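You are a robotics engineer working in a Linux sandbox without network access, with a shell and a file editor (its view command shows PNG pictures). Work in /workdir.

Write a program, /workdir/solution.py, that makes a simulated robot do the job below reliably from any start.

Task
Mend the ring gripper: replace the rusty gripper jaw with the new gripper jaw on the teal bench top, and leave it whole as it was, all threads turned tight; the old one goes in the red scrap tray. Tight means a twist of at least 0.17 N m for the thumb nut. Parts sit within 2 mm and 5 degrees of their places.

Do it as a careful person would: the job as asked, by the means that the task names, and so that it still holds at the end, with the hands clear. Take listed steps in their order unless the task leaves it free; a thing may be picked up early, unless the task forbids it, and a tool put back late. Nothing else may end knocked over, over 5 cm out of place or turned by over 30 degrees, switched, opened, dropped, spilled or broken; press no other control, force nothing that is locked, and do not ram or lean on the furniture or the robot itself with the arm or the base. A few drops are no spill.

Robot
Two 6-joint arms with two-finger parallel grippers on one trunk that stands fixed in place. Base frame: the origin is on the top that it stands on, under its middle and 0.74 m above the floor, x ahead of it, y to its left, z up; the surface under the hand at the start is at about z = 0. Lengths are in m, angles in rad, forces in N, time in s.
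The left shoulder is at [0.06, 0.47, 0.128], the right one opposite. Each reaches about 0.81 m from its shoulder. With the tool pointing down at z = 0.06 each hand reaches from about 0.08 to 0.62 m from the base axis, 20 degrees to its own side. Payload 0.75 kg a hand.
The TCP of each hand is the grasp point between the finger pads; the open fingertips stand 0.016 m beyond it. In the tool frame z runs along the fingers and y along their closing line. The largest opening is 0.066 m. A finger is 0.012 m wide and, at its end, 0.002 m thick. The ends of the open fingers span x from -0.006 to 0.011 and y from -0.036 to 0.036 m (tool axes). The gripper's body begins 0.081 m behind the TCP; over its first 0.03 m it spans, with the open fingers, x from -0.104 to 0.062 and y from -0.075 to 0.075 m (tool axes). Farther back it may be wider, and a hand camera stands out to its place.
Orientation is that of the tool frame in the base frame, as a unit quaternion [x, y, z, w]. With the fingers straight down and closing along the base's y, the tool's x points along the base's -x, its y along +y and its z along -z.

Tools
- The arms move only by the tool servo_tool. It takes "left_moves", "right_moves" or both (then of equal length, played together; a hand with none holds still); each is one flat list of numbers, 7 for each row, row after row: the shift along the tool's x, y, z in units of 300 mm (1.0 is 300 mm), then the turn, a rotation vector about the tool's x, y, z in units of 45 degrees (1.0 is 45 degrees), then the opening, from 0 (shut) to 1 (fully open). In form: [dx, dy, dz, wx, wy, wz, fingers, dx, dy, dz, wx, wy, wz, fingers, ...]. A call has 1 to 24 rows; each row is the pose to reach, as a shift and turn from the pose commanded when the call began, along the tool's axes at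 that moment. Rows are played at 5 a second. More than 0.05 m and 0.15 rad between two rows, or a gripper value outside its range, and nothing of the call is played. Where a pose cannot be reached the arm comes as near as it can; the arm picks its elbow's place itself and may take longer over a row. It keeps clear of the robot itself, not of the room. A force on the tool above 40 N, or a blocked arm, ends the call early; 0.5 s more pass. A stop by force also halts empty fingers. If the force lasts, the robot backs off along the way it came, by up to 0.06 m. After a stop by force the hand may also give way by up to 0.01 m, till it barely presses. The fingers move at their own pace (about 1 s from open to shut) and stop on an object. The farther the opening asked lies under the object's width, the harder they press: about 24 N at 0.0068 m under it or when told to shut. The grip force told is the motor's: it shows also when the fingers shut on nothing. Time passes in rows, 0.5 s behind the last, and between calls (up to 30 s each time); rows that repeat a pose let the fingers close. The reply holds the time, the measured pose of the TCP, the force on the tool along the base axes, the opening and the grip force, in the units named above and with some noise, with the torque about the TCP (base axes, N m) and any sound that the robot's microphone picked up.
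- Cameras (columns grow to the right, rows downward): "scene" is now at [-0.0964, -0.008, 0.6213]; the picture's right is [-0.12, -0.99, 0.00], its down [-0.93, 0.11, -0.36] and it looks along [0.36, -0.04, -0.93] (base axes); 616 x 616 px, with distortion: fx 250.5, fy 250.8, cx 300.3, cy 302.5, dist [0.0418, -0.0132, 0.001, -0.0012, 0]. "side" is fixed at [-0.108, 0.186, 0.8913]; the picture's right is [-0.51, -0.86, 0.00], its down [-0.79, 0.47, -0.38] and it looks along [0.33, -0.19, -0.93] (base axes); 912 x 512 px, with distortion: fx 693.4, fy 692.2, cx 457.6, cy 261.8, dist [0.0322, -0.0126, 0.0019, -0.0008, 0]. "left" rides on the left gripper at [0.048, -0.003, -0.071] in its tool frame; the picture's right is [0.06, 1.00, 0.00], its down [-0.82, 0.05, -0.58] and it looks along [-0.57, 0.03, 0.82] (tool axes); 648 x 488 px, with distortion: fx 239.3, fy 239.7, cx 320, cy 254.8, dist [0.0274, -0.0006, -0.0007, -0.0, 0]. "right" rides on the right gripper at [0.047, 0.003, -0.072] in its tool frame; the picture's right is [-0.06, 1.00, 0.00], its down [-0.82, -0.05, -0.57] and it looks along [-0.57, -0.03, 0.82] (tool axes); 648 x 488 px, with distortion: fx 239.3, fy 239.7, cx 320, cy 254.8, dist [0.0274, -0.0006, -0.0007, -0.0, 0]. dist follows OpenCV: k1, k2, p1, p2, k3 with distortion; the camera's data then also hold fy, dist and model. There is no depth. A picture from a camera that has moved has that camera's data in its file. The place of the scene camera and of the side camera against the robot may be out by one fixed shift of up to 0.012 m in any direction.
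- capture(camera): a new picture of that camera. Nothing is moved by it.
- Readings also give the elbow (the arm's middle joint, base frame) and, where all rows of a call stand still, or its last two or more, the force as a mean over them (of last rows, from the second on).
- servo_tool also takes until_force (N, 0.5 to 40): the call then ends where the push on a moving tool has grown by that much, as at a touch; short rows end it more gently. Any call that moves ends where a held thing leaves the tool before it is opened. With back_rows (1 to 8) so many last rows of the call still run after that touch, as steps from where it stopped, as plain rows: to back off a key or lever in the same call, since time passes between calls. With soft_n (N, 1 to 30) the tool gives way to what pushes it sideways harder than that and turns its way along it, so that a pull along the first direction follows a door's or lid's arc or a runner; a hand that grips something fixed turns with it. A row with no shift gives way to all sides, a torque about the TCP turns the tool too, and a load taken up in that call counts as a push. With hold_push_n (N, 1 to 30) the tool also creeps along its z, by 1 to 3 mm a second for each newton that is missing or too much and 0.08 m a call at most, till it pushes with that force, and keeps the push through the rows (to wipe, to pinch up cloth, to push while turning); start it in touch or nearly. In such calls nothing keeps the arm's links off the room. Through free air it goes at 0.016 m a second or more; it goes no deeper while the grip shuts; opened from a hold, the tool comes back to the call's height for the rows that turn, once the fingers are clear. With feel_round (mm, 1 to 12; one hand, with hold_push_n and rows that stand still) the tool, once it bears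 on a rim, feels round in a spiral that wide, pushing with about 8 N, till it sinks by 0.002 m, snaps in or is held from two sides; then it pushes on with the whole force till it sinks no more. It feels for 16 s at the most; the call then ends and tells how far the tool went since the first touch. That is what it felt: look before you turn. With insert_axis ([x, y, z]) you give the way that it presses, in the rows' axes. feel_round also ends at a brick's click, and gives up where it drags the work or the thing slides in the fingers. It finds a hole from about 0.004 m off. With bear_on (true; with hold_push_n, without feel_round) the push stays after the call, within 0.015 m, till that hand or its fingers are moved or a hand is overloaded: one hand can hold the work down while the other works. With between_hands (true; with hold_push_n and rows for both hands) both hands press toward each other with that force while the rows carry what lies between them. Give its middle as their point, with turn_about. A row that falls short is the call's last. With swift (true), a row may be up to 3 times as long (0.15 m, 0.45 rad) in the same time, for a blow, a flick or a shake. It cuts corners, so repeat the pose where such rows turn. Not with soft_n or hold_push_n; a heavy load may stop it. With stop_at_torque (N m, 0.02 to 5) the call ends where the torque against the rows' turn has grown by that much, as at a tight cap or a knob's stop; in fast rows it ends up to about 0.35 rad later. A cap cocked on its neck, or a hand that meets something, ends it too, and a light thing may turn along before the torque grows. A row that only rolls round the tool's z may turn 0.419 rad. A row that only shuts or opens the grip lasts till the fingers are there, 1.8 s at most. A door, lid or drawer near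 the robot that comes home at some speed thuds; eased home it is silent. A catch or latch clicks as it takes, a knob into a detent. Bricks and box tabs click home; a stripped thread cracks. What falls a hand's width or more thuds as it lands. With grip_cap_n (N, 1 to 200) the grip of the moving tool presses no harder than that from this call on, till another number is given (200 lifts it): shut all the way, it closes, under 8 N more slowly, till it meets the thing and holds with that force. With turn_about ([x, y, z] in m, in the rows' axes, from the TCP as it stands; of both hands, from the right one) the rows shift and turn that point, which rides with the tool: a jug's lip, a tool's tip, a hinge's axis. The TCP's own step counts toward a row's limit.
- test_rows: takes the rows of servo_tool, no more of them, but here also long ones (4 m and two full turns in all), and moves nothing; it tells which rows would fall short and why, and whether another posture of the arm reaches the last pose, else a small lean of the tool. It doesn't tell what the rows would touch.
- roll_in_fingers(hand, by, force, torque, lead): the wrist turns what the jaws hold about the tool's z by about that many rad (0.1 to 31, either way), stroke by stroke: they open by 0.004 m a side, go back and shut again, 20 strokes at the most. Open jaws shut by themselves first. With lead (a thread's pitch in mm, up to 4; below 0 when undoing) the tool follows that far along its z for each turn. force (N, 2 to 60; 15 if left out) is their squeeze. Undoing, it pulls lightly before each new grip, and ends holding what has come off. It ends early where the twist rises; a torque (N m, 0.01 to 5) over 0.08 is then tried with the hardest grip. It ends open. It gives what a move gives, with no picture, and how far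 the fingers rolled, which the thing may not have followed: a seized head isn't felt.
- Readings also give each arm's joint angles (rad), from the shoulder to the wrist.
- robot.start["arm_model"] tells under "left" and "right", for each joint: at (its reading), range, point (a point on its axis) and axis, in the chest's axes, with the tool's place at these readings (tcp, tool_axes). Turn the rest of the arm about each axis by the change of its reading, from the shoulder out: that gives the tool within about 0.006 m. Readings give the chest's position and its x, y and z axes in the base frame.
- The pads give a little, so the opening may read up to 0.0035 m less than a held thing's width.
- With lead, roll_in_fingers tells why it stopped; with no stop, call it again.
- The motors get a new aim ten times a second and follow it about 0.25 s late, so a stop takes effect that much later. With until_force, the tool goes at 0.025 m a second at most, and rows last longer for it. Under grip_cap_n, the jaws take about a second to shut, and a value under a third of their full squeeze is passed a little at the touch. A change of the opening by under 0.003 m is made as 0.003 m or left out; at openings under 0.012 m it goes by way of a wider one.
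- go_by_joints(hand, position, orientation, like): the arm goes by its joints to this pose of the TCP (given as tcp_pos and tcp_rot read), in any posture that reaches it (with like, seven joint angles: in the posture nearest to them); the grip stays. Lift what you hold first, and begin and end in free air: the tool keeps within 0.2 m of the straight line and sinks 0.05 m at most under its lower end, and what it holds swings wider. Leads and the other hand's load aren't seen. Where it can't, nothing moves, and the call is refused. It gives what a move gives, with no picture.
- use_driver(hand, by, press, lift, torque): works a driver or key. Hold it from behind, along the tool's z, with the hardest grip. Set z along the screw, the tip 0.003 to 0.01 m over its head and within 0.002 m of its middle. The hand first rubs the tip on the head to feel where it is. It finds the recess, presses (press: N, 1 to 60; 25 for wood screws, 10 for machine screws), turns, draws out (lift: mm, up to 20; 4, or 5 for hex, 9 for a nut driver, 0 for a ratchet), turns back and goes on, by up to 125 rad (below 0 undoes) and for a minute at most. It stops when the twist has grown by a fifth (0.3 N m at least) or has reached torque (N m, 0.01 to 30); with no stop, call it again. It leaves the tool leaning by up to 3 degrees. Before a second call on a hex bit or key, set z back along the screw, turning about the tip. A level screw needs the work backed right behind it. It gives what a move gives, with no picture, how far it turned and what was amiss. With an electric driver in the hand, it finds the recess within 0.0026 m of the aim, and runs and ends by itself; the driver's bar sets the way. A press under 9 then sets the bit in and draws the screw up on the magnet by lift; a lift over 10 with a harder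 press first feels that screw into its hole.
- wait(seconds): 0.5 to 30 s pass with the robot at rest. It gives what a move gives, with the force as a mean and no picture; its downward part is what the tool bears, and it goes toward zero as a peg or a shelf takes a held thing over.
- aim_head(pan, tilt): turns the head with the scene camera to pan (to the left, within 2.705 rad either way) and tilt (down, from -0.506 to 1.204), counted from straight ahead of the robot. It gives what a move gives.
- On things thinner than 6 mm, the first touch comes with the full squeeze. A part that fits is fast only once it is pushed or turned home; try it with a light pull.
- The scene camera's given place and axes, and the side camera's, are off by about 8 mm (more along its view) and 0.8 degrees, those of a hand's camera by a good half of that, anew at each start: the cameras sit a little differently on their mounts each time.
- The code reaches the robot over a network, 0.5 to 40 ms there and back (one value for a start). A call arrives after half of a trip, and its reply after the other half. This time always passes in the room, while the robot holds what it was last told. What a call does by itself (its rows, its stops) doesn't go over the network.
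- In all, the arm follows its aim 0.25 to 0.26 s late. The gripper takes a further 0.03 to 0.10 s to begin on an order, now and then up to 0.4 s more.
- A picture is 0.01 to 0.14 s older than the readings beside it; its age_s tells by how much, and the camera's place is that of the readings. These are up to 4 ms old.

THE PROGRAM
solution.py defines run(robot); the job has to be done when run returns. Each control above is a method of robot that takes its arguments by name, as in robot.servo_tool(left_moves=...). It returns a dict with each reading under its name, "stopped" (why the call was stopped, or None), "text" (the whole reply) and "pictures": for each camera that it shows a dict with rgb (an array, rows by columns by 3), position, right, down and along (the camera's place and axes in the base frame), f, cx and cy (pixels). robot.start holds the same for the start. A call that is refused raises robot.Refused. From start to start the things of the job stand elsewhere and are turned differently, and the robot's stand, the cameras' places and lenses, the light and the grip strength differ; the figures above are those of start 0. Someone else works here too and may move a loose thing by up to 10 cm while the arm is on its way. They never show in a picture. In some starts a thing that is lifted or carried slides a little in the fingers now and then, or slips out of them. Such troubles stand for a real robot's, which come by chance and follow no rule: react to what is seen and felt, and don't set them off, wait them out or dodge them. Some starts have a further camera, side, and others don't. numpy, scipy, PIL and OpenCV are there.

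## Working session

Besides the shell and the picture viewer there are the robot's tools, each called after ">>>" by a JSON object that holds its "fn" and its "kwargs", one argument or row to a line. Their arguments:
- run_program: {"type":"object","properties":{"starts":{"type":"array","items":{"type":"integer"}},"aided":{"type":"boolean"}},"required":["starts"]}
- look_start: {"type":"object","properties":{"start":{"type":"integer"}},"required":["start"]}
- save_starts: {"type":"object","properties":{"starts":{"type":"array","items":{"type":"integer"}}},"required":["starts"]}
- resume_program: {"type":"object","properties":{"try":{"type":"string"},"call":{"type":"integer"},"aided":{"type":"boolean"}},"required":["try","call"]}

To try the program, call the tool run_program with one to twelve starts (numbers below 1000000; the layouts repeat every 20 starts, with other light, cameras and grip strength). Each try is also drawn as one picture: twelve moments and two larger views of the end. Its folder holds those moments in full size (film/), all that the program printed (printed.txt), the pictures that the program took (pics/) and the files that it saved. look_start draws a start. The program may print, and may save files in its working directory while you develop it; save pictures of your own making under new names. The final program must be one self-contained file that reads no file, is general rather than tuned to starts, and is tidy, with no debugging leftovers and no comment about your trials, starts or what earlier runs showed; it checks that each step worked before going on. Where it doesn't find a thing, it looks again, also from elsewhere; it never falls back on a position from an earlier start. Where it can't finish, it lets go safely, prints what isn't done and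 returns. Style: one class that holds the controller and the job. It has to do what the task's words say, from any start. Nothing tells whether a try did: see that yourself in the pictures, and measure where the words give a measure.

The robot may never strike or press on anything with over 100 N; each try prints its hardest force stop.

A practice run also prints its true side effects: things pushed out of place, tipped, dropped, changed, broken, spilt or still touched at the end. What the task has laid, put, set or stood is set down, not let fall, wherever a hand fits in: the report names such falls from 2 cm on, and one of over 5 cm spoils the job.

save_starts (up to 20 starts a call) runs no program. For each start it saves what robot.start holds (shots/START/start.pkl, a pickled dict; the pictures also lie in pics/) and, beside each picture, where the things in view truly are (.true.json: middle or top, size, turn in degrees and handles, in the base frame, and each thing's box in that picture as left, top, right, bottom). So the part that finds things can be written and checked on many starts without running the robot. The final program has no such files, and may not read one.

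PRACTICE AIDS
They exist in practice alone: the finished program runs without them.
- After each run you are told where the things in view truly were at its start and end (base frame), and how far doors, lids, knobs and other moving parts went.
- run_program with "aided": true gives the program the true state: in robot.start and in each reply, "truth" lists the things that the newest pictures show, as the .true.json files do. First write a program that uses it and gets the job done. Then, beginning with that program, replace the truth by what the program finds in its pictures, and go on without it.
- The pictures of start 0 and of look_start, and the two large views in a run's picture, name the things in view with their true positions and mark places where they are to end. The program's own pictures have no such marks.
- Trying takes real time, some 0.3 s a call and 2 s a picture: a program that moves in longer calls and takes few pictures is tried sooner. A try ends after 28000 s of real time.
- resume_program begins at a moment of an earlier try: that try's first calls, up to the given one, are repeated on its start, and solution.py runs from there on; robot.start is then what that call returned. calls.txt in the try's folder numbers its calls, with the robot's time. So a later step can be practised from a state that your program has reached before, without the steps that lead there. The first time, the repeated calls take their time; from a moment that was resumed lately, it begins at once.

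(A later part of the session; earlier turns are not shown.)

```bash
cd /workdir && cat part3.py && cat an21.py && sed -n '/^class RingGripperRepair/,$p' core.py
```

```text
# ---- Arm kinematics ---------------------------------------------------------------------------
def forward(arm, angles):
    """Tool pose that the motors report at these angles, and its derivative by them."""
    pose, axes, points = np.eye(4), [], []
    for axis, point, change in zip(arm.axes, arm.points, angles - arm.rest_angles):
        axes.append(pose[:3, :3] @ axis)
        points.append(placed(pose, point))
        joint = frame(turn=axis * change)
        joint[:3, 3] = point - joint[:3, :3] @ point
        pose = pose @ joint
    pose = pose @ arm.rest_pose
    return pose, np.vstack([np.cross(axes, pose[:3, 3] - np.array(points)).T, np.transpose(axes)])


def inverse(arm, goal, angles):
    """Angles near the given ones at which the motors report goal, or None."""
    angles = np.array(angles, float)
    for _ in range(30):
        pose, slope = forward(arm, angles)
        miss = gap(pose, goal)
        if np.abs(miss).max() < 2e-5:
            return angles
        step = np.linalg.solve(slope.T @ slope + 1e-6 * np.eye(6), slope.T @ miss)
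        angles += step * min(1.0, 0.4 / np.abs(step).max())
    return None


def true_tool(arm, angles):
    """Where the tool really is at these joint readings, by what has been learnt about the arm."""
    return arm.base @ forward(arm, angles + arm.offsets)[0]


def angles_for(arm, goal):
    """Joint readings that put the tool truly at goal, elbow up and well within the limits, or None."""
    goal = inv(arm.base) @ goal
    angles = arm.rest_angles.copy()
    ahead, aim = arm.rest_pose[:2, 3] - arm.points[0, :2], goal[:2, 3] - arm.points[0, :2]
    angles[0] += arm.axes[0, 2] * wrapped(np.arctan2(aim[1], aim[0]) - np.arctan2(ahead[1], ahead[0]))
    angles[1:5] = 0.4, 1.3, 0.0, 1.45
    pose, slope = forward(arm, angles)
    angles[5] += slope[5, 5] * wrapped(np.arctan2(goal[1, 1], goal[0, 1]) - np.arctan2(pose[1, 1], pose[0, 1]))
    angles = inverse(arm, goal, angles)
    if angles is None:
        return None
    angles = wrapped(angles - arm.offsets)
    return angles if (angles > arm.limits[:, 0] + 0.08).all() and (angles < arm.limits[:, 1] - 0.08).all() else None


from base import *
import pickle,json,time
np.set_printoptions(suppress=True,precision=1,linewidth=200)
A=[(BODY,SAME),(COVER.form,standing(0,0,COVER_SEAT)),(RING.form,standing(0,0,RING_SEAT))]+[(NUT.form,standing(*p,NUT_SEAT)) for p in STUDS]
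ims=[]
for n in range(20):
    s=pickle.load(open(f'shots/{n}/start.pkl','rb'));T=json.load(open(f'shots/{n}/pics/000_scene.true.json'))['things']
    tr={};[tr.setdefault(t['name'],t) for t in T]
    v=make_view(s['pictures']['scene']);t0=time.time()
    P=patches(v,tinted(v,'orange'),(15,200),.07)
    G=[standing(*p[:2],0,y) for p in P for y in np.radians(range(0,360,10))]
    f=best_fit(v,A,G,spread((.01,.01,.008),np.radians((.8,.8,8))),(),8,6)
    F=standing(*f.pose[:2,3],0,yaw_of(f.pose));v.pose=F@inv(f.pose)@v.pose
    off=F[:2,3]-tr['guard ring']['centre'][:2]
    out=f'{n} blobs {len(P)} share {f.share:.2f} off {off*1e3} yaw {yaw_of(F)/DEG:.1f} z {f.pose[2,3]*1e3:.1f}'
    S=[(BODY,F)]+[(a,F@b) for a,b in A]
    P=patches(v,tinted(v,'red'),TRAY.area,.02)
    g=best_fit(v,[(TRAY.form,SAME)],[standing(*p[:2],0,y) for p in P for y in TRAY.yaws],spread((.01,.01,.001),np.radians((.3,.3,8))),S,8)
    if g.count: out+=f" | tray {g.share:.2f} {(g.pose[:2,3]-off-tr['scrap tray']['centre'][:2])*1e3} {wrapped(yaw_of(g.pose)/DEG-tr['scrap tray']['yaw'],180):.0f}";S.append((TRAY.form,g.pose))
    Lf=find_leaflet(v,covered(v,S,3))
    if Lf is not None:
        S.append((LEAFLET,Lf))
        if 'leaflet' in tr:
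            t=tr['leaflet'];Q=standing(*(t['centre'][:2]+off),0,(t['yaw']+90)*DEG)@frame((-.0965,0,0))
            out+=f" | leaf {(inv(Q)@Lf)[:2,3]*1e3} {(yaw_of(Lf)-yaw_of(Q))/DEG:.0f}"
        else: out+=f' | leaf at {Lf[:2,3]*1e3}'
    cov=covered(v,S+MAST,3)
    P=patches(v,tinted(v,'steel')&~cov,JAW.area,.02)
    out+=f" | jaw {[list(((p[:2]-off-tr['gripper jaw']['centre'][:2])*1e3).round()) for p in P]}".replace('np.float64','')
    print(out,round(time.time()-t0,1))
    im=v.rgb[...,::-1].copy();im[cov]=im[cov]//2+np.array([60,0,60],np.uint8)
    for p in P: cv2.circle(im,tuple(pixels(v,p[None])[0].astype(int)),9,(0,255,0))
    ims.append(im[60:420,110:490])
cv2.imwrite('v/m.png',np.vstack([np.hstack(ims[i:i+5]) for i in range(0,20,5)]))
class RingGripperRepair:
    """The controller of both arms and the job they do."""

    def __init__(self, robot):
        self.robot = robot
        self.reading = robot.start
        self.arms = {hand: self.make_arm(hand) for hand in HANDS}
        self.read(robot.start)
        for arm in self.arms.values():
            arm.aim = arm.angles
        self.fixture = np.eye(4)
        self.mounted = {}

    # ---- Readings and calibration ---------------------------------------------------------------
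    def make_arm(self, hand):
        start = self.robot.start
        model = start['arm_model'][hand]
        chest = frame(start['chest position'])
        chest[:3, :3] = np.transpose(start['chest axes'])
        tool = frame(model['tcp'])
        tool[:3, :3] = np.transpose(model['tool_axes'])
        rest = chest @ tool
        axes = np.array(model['axis'])[JOINTS] @ chest[:3, :3].T
        rest = frame(rest[:3, 3], turn_of(rest))
        mount = inv(rest) @ make_view(start['pictures'][hand]).pose
        return Record(hand=hand, axes=axes / norm(axes, axis=1, keepdims=True),
                      points=placed(chest, np.array(model['point'])[JOINTS]),
                      rest_angles=np.array(model['at'])[JOINTS], rest_pose=rest, limits=np.array(model['range'])[JOINTS],
                      offsets=np.zeros(6), base=np.eye(4), mount=mount, sag=np.zeros(6), friction=FRICTION, grip=1.0, calibrated=False,
                      doubt=np.diag(np.r_[np.array([1, 1, 1, 2.5, 2.5, 2.5]) * DEG, [15 * MM] * 2, 2 * MM, [0.2 * DEG] * 2, 2 * DEG,
                                          [0.7 * MM] * 3, [0.3 * DEG] * 3] ** 2), held=None)

    def read(self, reply):
        self.reading = reply
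        for hand, arm in self.arms.items():
            x, y, z, w = reply[hand + '_tcp_rot']
            sine = norm((x, y, z))
            pose = frame(reply[hand + '_tcp_pos'], np.array((x, y, z)) * 2 * np.arctan2(sine, w) / max(sine, 1e-9))
            arm.encoders = np.array(reply[hand + '_joint angles'])[JOINTS]
            angles = inverse(arm, pose, arm.encoders)
            arm.angles = arm.encoders if angles is None or np.abs(angles - arm.encoders).max() > 0.03 else angles
            arm.opening = reply[hand + '_width']
        return reply

    def tool(self, arm):
        return true_tool(arm, arm.angles)

    def snapshot(self, arm):
        """A picture from the hand's camera, placed where the arm's readings say it is."""
        view = make_view(self.robot.capture(camera=arm.hand)['pictures'][arm.hand])
        view.pose = self.tool(arm) @ arm.mount
        view.tool = self.tool(arm)
        mask_fingers(view, view.tool, arm.opening)
        return view

    def find_mount(self, arm, view):
        """Measures, from the outline of the open fingers, how the camera sits on the hand."""
        view = Record(**vars(view))
        view.pose, view.blind = np.eye(4), np.zeros_like(view.blind)
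        fingers = [(finger_shape(arm.opening), inv(arm.mount))]
        fit = fit_pose(view, fingers, np.eye(4), spread(5 * MM, 0.5 * DEG), reaches=(25, 18, 12, 8, 5, 3, 2, 2))
        if fit.share > 0.75:
            arm.mount = arm.mount @ inv(fit.pose)
        return fit

    def assembly(self):
        return [(SHAPES['body'], np.eye(4))] + list(self.mounted.values())

    def locate(self, arm, view, blockers=(), learn=True, loose=1.0):
        """Corrects the pose of a hand's picture by the ring gripper in it, and learns the arm's errors from that."""
        _, slope = forward(arm, arm.angles + arm.offsets)
        tool, centre = view.tool, self.fixture[:3, 3]

        def about_fixture(point, axes=np.eye(4)):
            lever = np.eye(6)
            lever[:3, 3:] = np.cross(np.eye(3), centre - point).T
            return lever @ np.kron(np.eye(2), axes[:3, :3])

        effect = np.hstack([about_fixture(tool[:3, 3], arm.base) @ slope, about_fixture(arm.base[:3, 3]),
                            about_fixture(view.pose[:3, 3], view.pose)])
        at_tool = about_fixture(tool[:3, 3])
        doubt = effect @ arm.doubt @ effect.T + at_tool @ spread(0.7 * MM * loose, 0.2 * DEG * loose) @ at_tool.T
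        starts, reaches = [None], (5, 3, 2, 2)
        if not arm.calibrated:
            starts = []
            for yaw in np.radians([0, -5, 5]):
                turned = self.fixture @ standing(0, 0, 0, yaw)
                edges = visible_edges(view, self.assembly(), turned, blockers)
                if len(edges.points) > 30:
                    middle = edges.spots.mean(0)
                    here, there = on_level(view, [middle, middle + best_shift(view, edges, 55)[0]], 50 * MM)
                    starts.append(frame(there - here) @ turned)
            reaches = (12, 9, 6, 4, 3, 2, 2)
        fits = [fit_pose(view, self.assembly(), self.fixture, doubt, blockers, reaches, start) for start in starts]
        fit = max(fits, key=lambda one: one.count, default=None)
        view.fit = fit
        if fit is None or fit.share < 0.6 or fit.count < 40:
            return False
        correction = self.fixture @ inv(fit.pose)
        view.pose, view.tool = correction @ view.pose, correction @ view.tool
        if learn:
            gain = arm.doubt @ effect.T @ inv(doubt)
            change = gain @ gap(self.fixture, correction @ self.fixture)
            arm.doubt = arm.doubt - gain @ (doubt - fit.doubt) @ gain.T
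            arm.offsets = arm.offsets + change[:6]
            arm.base = nudged(arm.base, change[6:12])
            arm.mount = arm.mount @ frame(change[12:15], change[15:])
            view.tool = view.pose @ inv(arm.mount)
        view.correction = view.tool @ inv(self.tool(arm))
        return True

    # ---- Moving ---------------------------------------------------------------------------------
    def play(self, arm, aims, **options):
        """Sends joint aims as rows of the tool's pose, which count from the aim sent last."""
        reply = self.reading
        for first in range(0, len(aims), 24):
            batch = aims[first:first + 24]
            back = inv(forward(arm, arm.aim)[0])
            rows = []
            for aim in batch:
                step = back @ forward(arm, aim)[0]
                rows += [*(step[:3, 3] / 0.3), *(turn_of(step) / (np.pi / 4)), arm.grip]
            reply = self.read(self.robot.servo_tool(**{arm.hand + '_moves': [float(x) for x in rows]}, **options))
            arm.aim = batch[-1]
            if reply['stopped'] or 'out of reach' in reply['text']:
                arm.aim = arm.angles
                break
        return reply

    def run_joints(self, arm, path, pace=30 * MM, free=True, **options):
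        """Moves through joint angles, leading each moving joint by its friction; in free air it learns that lead."""
        aims, before, start = [], arm.angles, arm.aim
        way = np.zeros(6)
        for angles in path:
            way = np.where(np.abs(angles - before) > 3e-4, np.sign(angles - before), way)
            end = np.where(way == 0, start, angles + arm.sag + way * arm.friction)
            marks = [forward(arm, start + (end - start) * part)[0] for part in np.linspace(0, 1, 5)]
            lengths = np.array([[norm(gap(a, b)[:3]) / pace, norm(gap(a, b)[3:]) / 0.12] for a, b in zip(marks, marks[1:])])
            count = max(1, int(np.ceil(4 * lengths.max())))
            aims += [start + (end - start) * (i + 1) / count for i in range(count)]
            before, start = angles, end
        far = np.abs(path[-1] - arm.angles).max() > 0.1
        reply = self.play(arm, aims, **options)
        if free and arm.aim is not arm.angles:
            short = np.clip(path[-1] - arm.angles, -0.02, 0.02) * (way != 0)
            arm.sag = arm.sag + short * (0.7 if far else 0.45)
            arm.friction = np.clip(arm.friction + way * short * (0.1 if far else 0.25), FRICTION / 2, FRICTION * 1.6)
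        return reply

    def go(self, arm, goal, pace=30 * MM, **options):
        """Moves the tool to goal in about a straight line."""
        angles = angles_for(arm, goal)
        if angles is None:
            raise Trouble(f'the {arm.hand} hand cannot reach {np.round(goal[:3, 3], 3)}')
        start, path = self.tool(arm)[:3, 3], []
        count = int(norm(goal[:3, 3] - start) / (30 * MM))
        for part in np.arange(1, count + 1) / (count + 1):
            between = arm.angles + (angles - arm.angles) * part
            pose = true_tool(arm, between)
            pose[:3, 3] = start + (goal[:3, 3] - start) * part
            straight = inverse(arm, inv(arm.base) @ pose, between + arm.offsets)
            path.append(between if straight is None else straight - arm.offsets)
        return self.run_joints(arm, path + [angles], pace, **options)

    def fine_step(self, arm, goal, tolerance, point):
        """The joint step that brings a point of the tool toward its place at goal, and the miss in tolerances.

        Joints scatter when they move, so the step uses only those that help more than they scatter.
        """
        tool = self.tool(arm)
        miss = gap(tool @ frame(point), goal @ frame(point)) / tolerance
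        slope = np.kron(np.eye(2), arm.base[:3, :3]) @ forward(arm, arm.angles + arm.offsets)[1]
        slope[:3] += np.cross(slope[3:].T, tool[:3, :3] @ point).T
        slope /= np.reshape(tolerance, (6, 1))
        scatter = norm(slope, axis=0) * JERK
        options = []
        for chosen in map(list, itertools.product((False, True), repeat=6)):
            if any(chosen):
                step = np.zeros(6)
                step[chosen] = np.linalg.lstsq(slope[:, chosen], miss, rcond=None)[0]
                options.append((norm(miss - slope @ step) ** 2 + norm(scatter[chosen]) ** 2, step))
        return min(options, key=lambda option: option[0])[1], np.abs(miss).max()

    def trim(self, arm, goal, tolerance, point=(0, 0, 0), tries=8):
        """Brings a point of the tool within tolerance (shift and turn, base axes) of its place at goal."""
        for attempt in range(tries + 1):
            step, miss = self.fine_step(arm, goal, tolerance, point)
            if miss < 1 or attempt == tries:
                return miss < 1
            self.run_joints(arm, [arm.angles + step])

    def set_fingers(self, arm, opening, **options):
        arm.grip = float(np.clip(opening / FULL_OPENING, 0, 1))
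        return self.play(arm, [arm.aim] * 2, **options)
```

```bash
cd /workdir && cat dbg.py && cat solution.py && cat geo.py && cat dev.py | head -80 && cat layouts.txt | head -60
```

```text
from core import *
import core, pickle
from dev import Log, load
np.set_printoptions(suppress=True,precision=2,linewidth=200)
def g6(a,b):
    g=gap(a,b); return np.r_[g[:3]*1e3,np.degrees(g[3:])]
def draw(view,items,s=2,blockers=()):
    im=cv2.resize(view.rgb[...,::-1],None,fx=s,fy=s,interpolation=cv2.INTER_CUBIC)
    for k,(parts,pose) in enumerate(items):
        bl=list(blockers)+[(f,p@w) for j,(ps,p) in enumerate(items) if j!=k for f,w in ps]
        e=visible_edges(view,parts,pose,bl)
        if not len(e.spots): continue
        off,found=find_edges(view,e,2)
        for u,ok in zip(e.spots,found&(abs(off)<.8)): cv2.circle(im,tuple(((u+.5)*s-.5).round().astype(int)),1,(0,255,0) if ok else (255,0,255),-1)
    return im
def truth(r,name): return [t for t in r['truth'] if t['name']==name]
def force(j,arm): return np.array(j.reading.get(arm.hand+'_mean force',j.reading[arm.hand+'_contact_force']))
def short(r): return ' | '.join(l for l in r['text'].split('\n') if not l.startswith(('stops so far','left_','right_','chest','head','time_s','left joints','right joints')))
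def setup(robot):
    j=RingGripperRepair(Log(robot))
    c=truth(robot.start,'guard ring')[0]['centre']; j.fixture=standing(c[0],c[1])
    j.mounted={'cover':(SHAPES['cover'],standing(0,0,COVER_SEAT)),'ring':(SHAPES['ring'],standing(0,0,RING_SEAT))}
    for i,p in enumerate(STUDS): j.mounted[f'nut {i}']=(SHAPES['nut'],standing(*p,NUT_SEAT))
    return j,np.array([c[0],c[1],0])
def calib(j,C,hand='left'):
    arm=j.arms[hand];sg=1 if hand=='left' else -1;other=j.arms['right' if hand=='left' else 'left']
    j.go(other,pointing_down([.25,-sg*.36,.24],0))
    for k,(off,yaw) in enumerate((((0,.06,.18),-1.3),((-.02,0,.16),-.1),((0,0,.15),-2.2),((0,.13,.13),-1.5))):
        j.go(arm,pointing_down(C+np.array(off)*(1,sg,1),sg*yaw))
        v=j.snapshot(arm)
        if k==0:
            f=j.find_mount(arm,v);print('mount',f.share,arm.mount[:3,3]*1e3);v=j.snapshot(arm)
        t=v.tool;ok=j.locate(arm,v);arm.calibrated=arm.calibrated or (ok and k>=1)
        print('cal',ok,round(v.fit.share,2),v.fit.count,g6(t,v.tool))
    return arm
def roll(j,arm,by,rise=0.0,**kw):
    sl=forward(arm,arm.angles)[1];a0=arm.aim;d=np.zeros(6);d[5]=by*np.sign(sl[5,5]);d[1]=rise/sl[2,1]
    n=int(np.ceil(abs(by)/(.4 if rise==0 else .14)))
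    return j.play(arm,[a0+d*(i+1)/n for i in range(n)],**kw)
def nut_truth(r,p):
    t=truth(r,'thumb nut')
    if not t: return None
    t=min(t,key=lambda t:norm(np.array(t['centre'][:2])-p[:2]));return t['centre'],t['yaw'],t['tilt']
def save(j,name):
    st={k:v for k,v in vars(j).items() if k not in('robot',)}
    pickle.dump(st,open(f'ck_{name}.pkl','wb'));print('CHECKPOINT',name,'call',j.robot.n)
def restore(robot,path,n0=0,cls=None):
    cls=cls or RingGripperRepair
    j=cls.__new__(cls);vars(j).update(pickle.load(open('/workdir/runs/'+path,'rb')));j.robot=Log(robot);j.robot.n=n0
    for a in j.arms.values():
        if not hasattr(a,'aim'): a.aim=a.angles+a.slack;a.sag=np.zeros(6);a.friction=FRICTION
    return j
def helpers(j,arm):
    C=j.fixture[:3,3];R=j.robot
    def look(tag, **kw):
        v = j.snapshot(arm); t = v.tool; ok = j.locate(arm, v, **kw)
        print(tag, ok, round(v.fit.share, 2), v.fit.count, 'corr', g6(t, v.tool), 'tool', (v.tool[:3, 3] - C) * 1e3, 'w', arm.opening)
        R.mark('view', (tag, v.pose, v.tool, arm.opening)); return v
    def st(tag,p=None):
        print('  ', tag, j.reading['time_s'], j.reading['stopped'] or '', short(j.reading), (j.tool(arm)[:3, 3] - C) * 1e3, 'sl', ((arm.aim-arm.angles) * 1e3).round(), 'w', arm.opening, 'F', force(j,arm).round(), 'tq', j.reading[arm.hand+'_wrist_torque'][2], nut_truth(j.reading, p) if p is not None else '')
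    return look,st
import sys; sys.path.insert(0,'/workdir')
from dbg import *
def run(robot):
    j,C=setup(robot)
    L=calib(j,C,'left'); j.go(L,pointing_down([.25,.36,.24],0))
    R=calib(j,C,'right')
    look,st=helpers(j,R)
    for yaw,p in ((0,(.2,.0,.22)),(.5,(.25,-.12,.2)),(3.14,(.22,-.03,.25)),(2.4,(.16,-.12,.22))):
        j.go(R,pointing_down(p,yaw)); look('room')
    P=pointing_down([.2,-.2,.22],1.57)@frame(turn=(0,-.75,0))
    j.go(R,P)
    for yaw in (0,-1.57,-.8,-2.4):
        j.go(L,pointing_down([.2,.08,.14],yaw))
        v=j.snapshot(R); j.robot.mark('view',('hand',v.pose,v.tool,R.opening,j.tool(L)))
        for cam in ('scene','side'): j.robot.capture(camera=cam)
    j.go(R,pointing_down([.25,-.36,.24],0))
    for yaw in np.radians([0,-45,-90,-135,-180,45,90]):
        for p in ((.061,.058,.104),(.111,.008,.104)):
            g=pointing_down(p,yaw);s=inv(forward(L,L.aim)[0])@g
            r=j.robot.test_rows(left_moves=[*(s[:3,3]/.3),*(turn_of(s)/(np.pi/4)),.5])
            print(round(np.degrees(yaw)),p,r['text'][:300].replace('\n',' | '))
"""dev: load calibrated views of a run, overlay wireframes, triangulate"""
from dbg import *
def views(run):
    out=[];last=None
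    for kind,a,b,c in load('/workdir/runs/'+run):
        if kind=='capture': last=b
        elif kind=='mark' and a=='view':
            hand=list(last['pictures'])[0]
            v=make_view(last['pictures'][hand]);v.tag,v.pose,v.tool,v.opening=b[:4];v.truth=last.get('truth');v.hand=hand
            mask_fingers(v,v.tool,v.opening);out.append(v)
    return out
def wire(v,segs,pose,centre,half=100,s=4,col=(0,255,0)):
    c=pixels(v,placed(pose,np.array([centre])*MM))[0]
    x0,y0=int(c[0]-half),int(c[1]-half)
    M=np.array([[s,0,-(x0-.5)*s-.5],[0,s,-(y0-.5)*s-.5]],float)
    im=cv2.warpAffine(np.ascontiguousarray(v.rgb[...,::-1]),M,(2*half*s,2*half*s),flags=cv2.INTER_CUBIC)
    for seg in segs:
        p=pixels(v,placed(pose,np.array(seg,float)*MM))@M[:,:2].T+M[:,2]
        for u in p: cv2.circle(im,tuple(np.round(u).astype(int)),1,col,-1)
    return im,M
def tri(obs,pose=np.eye(4)):
    A=np.zeros((3,3));b=np.zeros(3)
    for v,u in obs:
        o=v.pose[:3,3];d=on_level(v,[u],o[2]-.1)[0]-o;d/=norm(d);P=np.eye(3)-np.outer(d,d);A+=P;b+=P@o
    p=np.linalg.solve(A,b)
    return placed(inv(pose),p)*1e3,[np.round(pixels(v,p[None])[0]-u,1) for v,u in obs]
def tile(ims,cols,out='/workdir/v/m.png'):
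    while len(ims)%cols: ims.append(np.zeros_like(ims[0]))
    cv2.imwrite(out,np.vstack([np.hstack(ims[i:i+cols]) for i in range(0,len(ims),cols)]))
def bundle(build,P,V,poses,iters=(4,3,2,1.5,1.5),free=None,blockers=None):
    """build(P)->shape ; fits the parameter dict P over views V with object poses"""
    keys=free or list(P)
    for reach in iters:
        A=[];B=[];form=build(P)
        ders=[]
        for k in keys:
            Q=dict(P);Q[k]+=.01;ders.append(build(Q))
        for i,(v,pose) in enumerate(zip(V,poses)):
            eye=placed(inv(pose),v.pose[:3,3]);E=outline(form,eye)
            pts=placed(pose,E[:,:3]);sp=pixels(v,pts);ok=in_sight(v,sp)&~hidden(E[:,:3],eye,form)
            for f,w in (blockers[i] if blockers else ()):
                ok&=~hidden(placed(inv(w),pts),placed(inv(w),v.pose[:3,3]),f)
            if not ok.any(): continue
            al=pixels(v,pts+1e-4*E[:,3:6]@pose[:3,:3].T)-sp;ac=al[:,::-1]*(-1,1)/norm(al,axis=1,keepdims=True)
            e=Record(points=pts[ok],spots=sp[ok],across=ac[ok],dark=E[ok,6]);off,found=find_edges(v,e,reach)
            J=np.stack([((pixels(v,placed(pose,outline(d,eye)[:,:3]))-sp)*ac).sum(1)[ok]/.01 for d in ders],1)
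            A.append(J[found]);B.append(off[found])
        A=np.vstack(A);B=np.concatenate(B);x=np.zeros(len(keys))
        for _ in range(5):
            w=1/(1+((B-A@x)/(reach/4))**2);H=A.T@(A*w[:,None])+np.eye(len(keys))*.3;x=np.linalg.solve(H,A.T@(w*B))
        for k,d in zip(keys,x): P[k]+=d
    sd=np.sqrt(np.diag(inv(H)))*.5
    print(' '.join(f'{k}={P[k]:.2f}({s:.2f})' for k,s in zip(keys,sd)),'inl',(abs(B-A@x)<.7).mean().round(2),len(B))
    return P
def turned(edges,a):
    R=standing(0,0,0,a)[:3,:3];e=np.array(edges);e[:,:3]=e[:,:3]@R.T;e[:,3:6]=e[:,3:6]@R.T;return e
def show(v,parts,pose,centre,half=100,s=4,blockers=()):
    im,M=wire(v,[],pose,centre,half,s)
    e=visible_edges(v,parts,pose,blockers);off,found=find_edges(v,e,2)
    for u,ok in zip(e.spots@M[:,:2].T+M[:,2],found&(abs(off)<.8)): cv2.circle(im,tuple(u.round().astype(int)),1,(0,255,0) if ok else (255,0,255),-1)
    return im
"""Development helpers (logging proxy, kinematics)."""
import numpy as np, pickle, time
from scipy.spatial.transform import Rotation as Rot

class Log:
    def __init__(s, robot):
        s._r = robot; s.start = robot.start; s.Refused = robot.Refused
        s.f = open('log.pkl', 'wb'); s.n = 0; s.note = None
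        pickle.dump(('start', {}, robot.start, None), s.f)
    def mark(s, kind, data):
        pickle.dump(('mark', kind, data, None), s.f); s.f.flush()
    def __getattr__(s, name):
        fn = getattr(s._r, name)
        def call(**kw):
            r = fn(**kw); s.n += 1
            pickle.dump((name, kw, r, s.note), s.f); s.f.flush()
            return r
        return call

def load(path):
    out = []
    with open(path + '/log.pkl', 'rb') as f:
        while True:
            try: out.append(pickle.load(f))
            except EOFError: return out

IDX = [0, 1, 3, 4, 5, 6]
class Kin:
    def __init__(s, start, h):
        m = start['arm_model'][h]
        s.q0 = np.array(m['at'])[IDX]; s.pt = np.array(m['point'])[IDX] + start['chest position']
        s.ax = np.array(m['axis'])[IDX]; s.ax /= np.linalg.norm(s.ax, axis=1)[:, None]
        s.T0 = np.eye(4); s.T0[:3, :3] = Rot.from_matrix(np.array(m['tool_axes']).T).as_matrix(); s.T0[:3, 3] = np.array(m['tcp']) + start['chest position']
    def fk(s, q, jac=False):
        T = np.eye(4); A = []; P = []
        for i in range(6):
            A.append(T[:3, :3] @ s.ax[i]); P.append(T[:3, :3] @ s.pt[i] + T[:3, 3])
            E = np.eye(4); E[:3, :3] = Rot.from_rotvec(s.ax[i] * (q[i] - s.q0[i])).as_matrix(); E[:3, 3] = s.pt[i] - E[:3, :3] @ s.pt[i]
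            T = T @ E
        T = T @ s.T0
        if not jac: return T
        A = np.array(A)
        return T, np.vstack([np.cross(A, T[:3, 3] - np.array(P)).T, A.T])
    def ik(s, T, q):
        q = np.array(q, float)
        for _ in range(50):
            F, J = s.fk(q, True)
            e = np.r_[T[:3, 3] - F[:3, 3], Rot.from_matrix(T[:3, :3] @ F[:3, :3].T).as_rotvec()]
            d = np.linalg.solve(J.T @ J + 1e-6 * np.eye(6), J.T @ e)
            q += d * min(1, 0.3 / max(1e-9, np.abs(d).max()))
            if np.abs(d).max() < 1e-7: break
        return q

def pose(r, h):
    T = np.eye(4); T[:3, :3] = Rot.from_quat(r[h + '_tcp_rot']).as_matrix(); T[:3, 3] = r[h + '_tcp_pos']; return T
def down(p, yaw, pitch=0.0):
    T = np.eye(4); T[:3, 3] = p
    T[:3, :3] = Rot.from_euler('z', yaw).as_matrix() @ Rot.from_euler('y', -pitch).as_matrix() @ np.diag([-1., 1, -1]); return T

class Drv:
    def __init__(s, robot):
        s.r = Log(robot); s.last = robot.start; s.grip = {'left': 1., 'right': 1.}
        s.kin = {h: Kin(robot.start, h) for h in s.grip}
        s.cmd = {h: pose(robot.start, h) for h in s.grip}
    def q(s, h): return np.array(s.last[h + '_joint angles'])[IDX]
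    def rows(s, h, Ts, **kw):
        rows = []
        for T in Ts:
            D = np.linalg.inv(s.cmd[h]) @ T
            rows += list(D[:3, 3] / 0.3) + list(Rot.from_matrix(D[:3, :3]).as_rotvec() / (np.pi / 4)) + [s.grip[h]]
        s.cmd[h] = Ts[-1]; s.r.note = (h, Ts[-1])
        s.last = s.r.servo_tool(**{h + '_moves': [float(x) for x in rows]}, **kw)
        return s.last
    def move(s, h, T, step=0.03, hold=0, **kw):
        C = s.cmd[h]; d = T[:3, 3] - C[:3, 3]; w = Rot.from_matrix(T[:3, :3] @ C[:3, :3].T).as_rotvec()
        n = int(max(1, np.ceil(np.linalg.norm(d) / step), np.ceil(np.linalg.norm(w) / 0.12)))
        Ts = []
        for i in range(1, n + 1):
            X = np.eye(4); X[:3, 3] = C[:3, 3] + d * i / n; X[:3, :3] = Rot.from_rotvec(w * i / n).as_matrix() @ C[:3, :3]; Ts.append(X)
        Ts += [Ts[-1]] * hold
-- 0 ['scene', 'right', 'left', 'side'] [0.292, 0.2008, 0.2847] [0.2841, -0.0574, 0.2666] [-0.124, 1.201] [-0.0002, -0.0001, 0.128] [1.0, 0.0004, 0.0] [-0.0964 -0.008   0.6213] 250.5 239.3 (488, 648, 3)
    gripper jaw [0.208, 0.207, 0.024] [0.033, 0.014, 0.048] 138.0 0
    gripper jaw [0.172, 0.043, 0.066] [0.033, 0.014, 0.048] 30.0 0
    gripper jaw [0.128, 0.043, 0.066] [0.033, 0.014, 0.048] 150.0 0
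    jaw cover [0.15, 0.03, 0.072] [0.11, 0.11, 0.024] -90.0 0
    guard ring [0.15, 0.03, 0.075] [0.11, 0.11, 0.02] -90.0 0
    thumb nut [0.189, 0.008, 0.086] [0.022, 0.022, 0.034] -90.0 0
    thumb nut [0.15, 0.075, 0.086] [0.022, 0.022, 0.034] -90.0 0
    thumb nut [0.111, 0.008, 0.086] [0.022, 0.022, 0.034] -90.0 0
    rusty gripper jaw [0.15, 0.005, 0.066] [0.033, 0.014, 0.048] -90.0 0
    leaflet [0.386, -0.016, 0.133] [0.42, 0.193, 0.265] -84.0 0
    scrap tray [0.144, -0.161, 0.015] [0.13, 0.1, 0.03] -109.0 0
-- 1 ['scene', 'right', 'left', 'side'] [0.3156, 0.1624, 0.2963] [0.3349, -0.1163, 0.2444] [-0.473, 1.201] [0.0, -0.0001, 0.1281] [1.0, 0.0, 0.0] [-0.1029 -0.0292  0.6212] 250.0 239.3 (488, 648, 3)
    gripper jaw [0.175, 0.157, 0.024] [0.033, 0.014, 0.048] -172.0 0
    gripper jaw [0.172, 0.043, 0.066] [0.033, 0.014, 0.048] 30.0 0
    gripper jaw [0.128, 0.043, 0.066] [0.033, 0.014, 0.048] 150.0 0
    jaw cover [0.15, 0.03, 0.072] [0.11, 0.11, 0.024] -90.0 0
    guard ring [0.15, 0.03, 0.075] [0.11, 0.11, 0.02] -90.0 0
    thumb nut [0.189, 0.008, 0.086] [0.022, 0.022, 0.034] -90.0 0
    thumb nut [0.15, 0.075, 0.086] [0.022, 0.022, 0.034] -90.0 0
    thumb nut [0.111, 0.008, 0.086] [0.022, 0.022, 0.034] -90.0 0
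    rusty gripper jaw [0.15, 0.005, 0.066] [0.033, 0.014, 0.048] -90.0 0
    leaflet [0.361, -0.068, 0.133] [0.42, 0.193, 0.265] -99.0 0
    scrap tray [0.11, -0.286, 0.015] [0.13, 0.1, 0.03] -100.0 0
-- 2 ['scene', 'right', 'left', 'side'] [0.2902, 0.0146, 0.2424] [0.3201, -0.3545, 0.2454] [-0.236, 1.197] [-0.0, -0.0001, 0.128] [1.0, 0.0, 0.0] [-0.0975 -0.015   0.6214] 301.2 239.3 (488, 648, 3)
    gripper jaw [0.338, -0.141, 0.024] [0.033, 0.014, 0.048] 54.0 0
    gripper jaw [0.272, -0.057, 0.066] [0.033, 0.014, 0.048] 30.0 0
    gripper jaw [0.228, -0.057, 0.066] [0.033, 0.014, 0.048] 150.0 0
    jaw cover [0.25, -0.07, 0.072] [0.11, 0.11, 0.024] -90.0 0
    guard ring [0.25, -0.07, 0.075] [0.11, 0.11, 0.02] -90.0 0
    thumb nut [0.289, -0.092, 0.086] [0.022, 0.022, 0.034] -90.0 0
    thumb nut [0.25, -0.025, 0.086] [0.022, 0.022, 0.034] -90.0 0
    thumb nut [0.211, -0.092, 0.086] [0.022, 0.022, 0.034] -90.0 0
    rusty gripper jaw [0.25, -0.095, 0.066] [0.033, 0.014, 0.048] -90.0 0
    leaflet [0.5, -0.042, 0.133] [0.42, 0.193, 0.265] -92.0 0
    scrap tray [0.215, -0.284, 0.015] [0.13, 0.1, 0.03] -72.0 0
-- 3 ['scene', 'right', 'left', 'side'] [0.3967, 0.4696, 0.2972] [0.329, -0.3867, 0.3022] [-0.279, 1.201] [0.0, -0.0001, 0.1279] [1.0, 0.0004, 0.0] [-0.0984 -0.0177  0.6212] 288.4 239.3 (488, 648, 3)
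    gripper jaw [0.066, 0.105, 0.024] [0.033, 0.014, 0.048] 116.0 0
    gripper jaw [0.172, -0.057, 0.066] [0.033, 0.014, 0.048] 30.0 0
    gripper jaw [0.128, -0.057, 0.066] [0.033, 0.014, 0.048] 150.0 0
    jaw cover [0.15, -0.07, 0.072] [0.11, 0.11, 0.024] -90.0 0
    guard ring [0.15, -0.07, 0.075] [0.11, 0.11, 0.02] -90.0 0
    thumb nut [0.189, -0.092, 0.086] [0.022, 0.022, 0.034] -90.0 0
    thumb nut [0.15, -0.025, 0.086] [0.022, 0.022, 0.034] -90.0 0
    thumb nut [0.111, -0.092, 0.086] [0.022, 0.022, 0.034] -90.0 0
    rusty gripper jaw [0.15, -0.095, 0.066] [0.033, 0.014, 0.048] -90.0 0
    leaflet [0.376, -0.132, 0.133] [0.42, 0.193, 0.265] -80.0 0
    scrap tray [0.11, -0.277, 0.015] [0.13, 0.1, 0.03] -121.0 0
-- 4 ['scene', 'right', 'left', 'side'] [0.337, 0.1093, 0.2438] [0.3276, -0.1345, 0.2437] [-0.147, 1.079] [-0.0001, -0.0, 0.128] [1.0, 0.0, 0.0] [-0.0856 -0.011   0.6298] 250.4 239.3 (488, 648, 3)
    gripper jaw [0.309, -0.059, 0.024] [0.033, 0.014, 0.048] 72.0 0
    gripper jaw [0.222, 0.043, 0.066] [0.033, 0.014, 0.048] 30.0 0
    gripper jaw [0.178, 0.043, 0.066] [0.033, 0.014, 0.048] 150.0 0
    jaw cover [0.2, 0.03, 0.072] [0.11, 0.11, 0.024] -90.0 0
    guard ring [0.2, 0.03, 0.075] [0.11, 0.11, 0.02] -90.0 0
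    thumb nut [0.239, 0.008, 0.086] [0.022, 0.022, 0.034] -90.0 0
    thumb nut [0.2, 0.075, 0.086] [0.022, 0.022, 0.034] -90.0 0
    thumb nut [0.161, 0.008, 0.086] [0.022, 0.022, 0.034] -90.0 0
    rusty gripper jaw [0.2, 0.005, 0.066] [0.033, 0.014, 0.048] -90.0 0
    leaflet [0.455, 0.053, 0.133] [0.42, 0.193, 0.265] -96.0 0
    scrap tray [0.208, -0.168, 0.015] [0.13, 0.1, 0.03] -104.0 0
```

```bash
cd /workdir && sed -i "s/    if g.count: out+=/    if g.count and 'scrap tray' not in tr: out+=f' | tray {g.share:.2f} at {g.pose[:2,3]*1e3}';S.append((TRAY.form,g.pose))\n    elif g.count: out+=/" an21.py && python an21.py
```

```text
0 blobs 2 share 0.84 off [ 4.2 -0.2] yaw -0.5 z -9.8 | tray 0.73 [-3.4  0.5] -0 | leaf [-1.9 -3.6] 0 | jaw [[(3.0), (0.0)]] 1.1
1 blobs 2 share 0.85 off [0.9 4.6] yaw 0.1 z -9.9 | tray 0.79 [-1.9 -1.5] 1 | leaf [-2.9 -1.8] -0 | jaw [[(3.0), (1.0)]] 1.1
2 blobs 2 share 0.79 off [-5.9 -4.8] yaw 0.3 z -5.4 | tray 0.66 [-1.6 -0.5] 0 | leaf [-2.4 -1.6] 1 | jaw [[(1.0), (-1.0)], [(-349.0), (91.0)]] 1.1
3 blobs 2 share 0.82 off [ -6.7 -14.6] yaw -0.5 z -5.7 | tray 0.67 [-2.4  2.9] -1 | leaf [-1.7 -4.2] 0 | jaw [[(-0.0), (-0.0)]] 1.1
4 blobs 2 share 0.82 off [7.3 8.9] yaw -0.7 z -14.6 | tray 0.77 [-5.   1.5] -0 | leaf [-0.7 -4.6] 0 | jaw [[(-3.0), (-1.0)], [(-301.0), (110.0)]] 1.1
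5 blobs 2 share 0.82 off [  5.  -13.7] yaw -0.0 z -3.2 | tray 0.73 [-1.7 -0.9] 0 | leaf [ 0.1 -0.1] 0 | jaw [[(1.0), (1.0)], [(-118.0), (-208.0)]] 1.1
6 blobs 2 share 0.83 off [-9.1 11.5] yaw 0.8 z -15.1 | tray 0.77 [ 1.6 -3.1] 1 | leaf [-0.4 -0.7] 1 | jaw [[(-3.0), (3.0)]] 1.1
7 blobs 2 share 0.80 off [-11.6 -10.5] yaw -0.6 z -21.0 | tray 0.88 [-3.2  0.8] -0 | leaf [-2.6 -5.4] -1 | jaw [[(5.0), (1.0)], [(-345.0), (-201.0)]] 1.1
8 blobs 2 share 0.87 off [7.5 5.1] yaw 0.5 z -12.1 | tray 0.79 at [  71.6 -128.4] | leaf at [262.7 -32.6] | jaw [[(-0.0), (0.0)], [(-85.0), (-671.0)]] 1.1
9 blobs 2 share 0.83 off [-9.7 -3.6] yaw 0.0 z 0.7 | tray 0.72 [-1.3  1.2] -1 | leaf [-0.8  0.5] 0 | jaw [[(-2.0), (2.0)], [(-195.0), (-106.0)], [(-202.0), (-86.0)], [(-200.0), (-357.0)], [(-193.0), (45.0)]] 1.1
10 blobs 2 share 0.83 off [ 5.3 -7.4] yaw -0.2 z -7.2 | tray 0.76 [-2.6 -0.8] 0 | leaf [-1.8  1.4] 0 | jaw [[(-2.0), (-9.0)]] 1.1
11 blobs 2 share 0.83 off [1.6 7.6] yaw 0.4 z -25.7 | tray 0.68 [1.2 0.2] 0 | leaf [-3.6 13.4] -1 | jaw [[(-2.0), (1.0)]] 1.1
12 blobs 2 share 0.84 off [10.1 -5.6] yaw 0.5 z -15.2 | tray 0.64 [-1.1 -1.1] 0 | leaf [ 0.6 -4.3] 1 | jaw [[(-1.0), (-1.0)], [(-189.0), (-174.0)], [(-217.0), (-205.0)]] 1.1
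13 blobs 2 share 0.77 off [-4.7 -3.4] yaw 0.0 z -20.4 | tray 0.64 [-2.9 -0.8] -2 | leaf [-0.4  4.1] 0 | jaw [[(-0.0), (-1.0)]] 1.1
14 blobs 2 share 0.82 off [ 6.7 -2.9] yaw -0.3 z -13.0 | tray 0.68 [-4.2 -1.3] -1 | leaf [-2.  -2.8] 0 | jaw [[(0.0), (1.0)], [(109.0), (-645.0)], [(110.0), (-588.0)]] 1.1
15 blobs 2 share 0.80 off [-0.4  9.5] yaw 0.1 z -11.9 | tray 0.87 at [123.3 -96.6] | leaf at [293.6  85.4] | jaw [[(-1.0), (4.0)], [(-195.0), (-186.0)], [(-30.0), (-726.0)]] 1.1
16 blobs 2 share 0.83 off [-5.1 -1.3] yaw 0.5 z -4.0 | tray 0.75 [ 0.2 -1.3] 1 | leaf [-0.9 -1.6] 1 | jaw [[(-1.0), (2.0)], [(-414.0), (-102.0)]] 1.1
17 blobs 2 share 0.87 off [10.7  7.7] yaw -0.1 z -5.2 | tray 0.79 [-2.5 -0.7] -0 | leaf [0.  1.1] 0 | jaw [[(-2.0), (1.0)], [(-150.0), (-178.0)], [(-114.0), (-216.0)]] 1.1
18 blobs 2 share 0.90 off [8.2 3.3] yaw -0.4 z -9.9 | tray 0.69 [-3.3 -0.3] 0 | leaf [ 0.7 -3.9] 0 | jaw [[(1.0), (2.0)], [(-85.0), (-714.0)]] 1.1
19 blobs 2 share 0.86 off [15.9 -9.8] yaw 0.1 z 3.3 | tray 0.77 [-1.6 -1.7] 0 | leaf [-2.3  0.6] 0 | jaw [[(-2.0), (-2.0)], [(-164.0), (-273.0)], [(-201.0), (-312.0)]] 1.1
```

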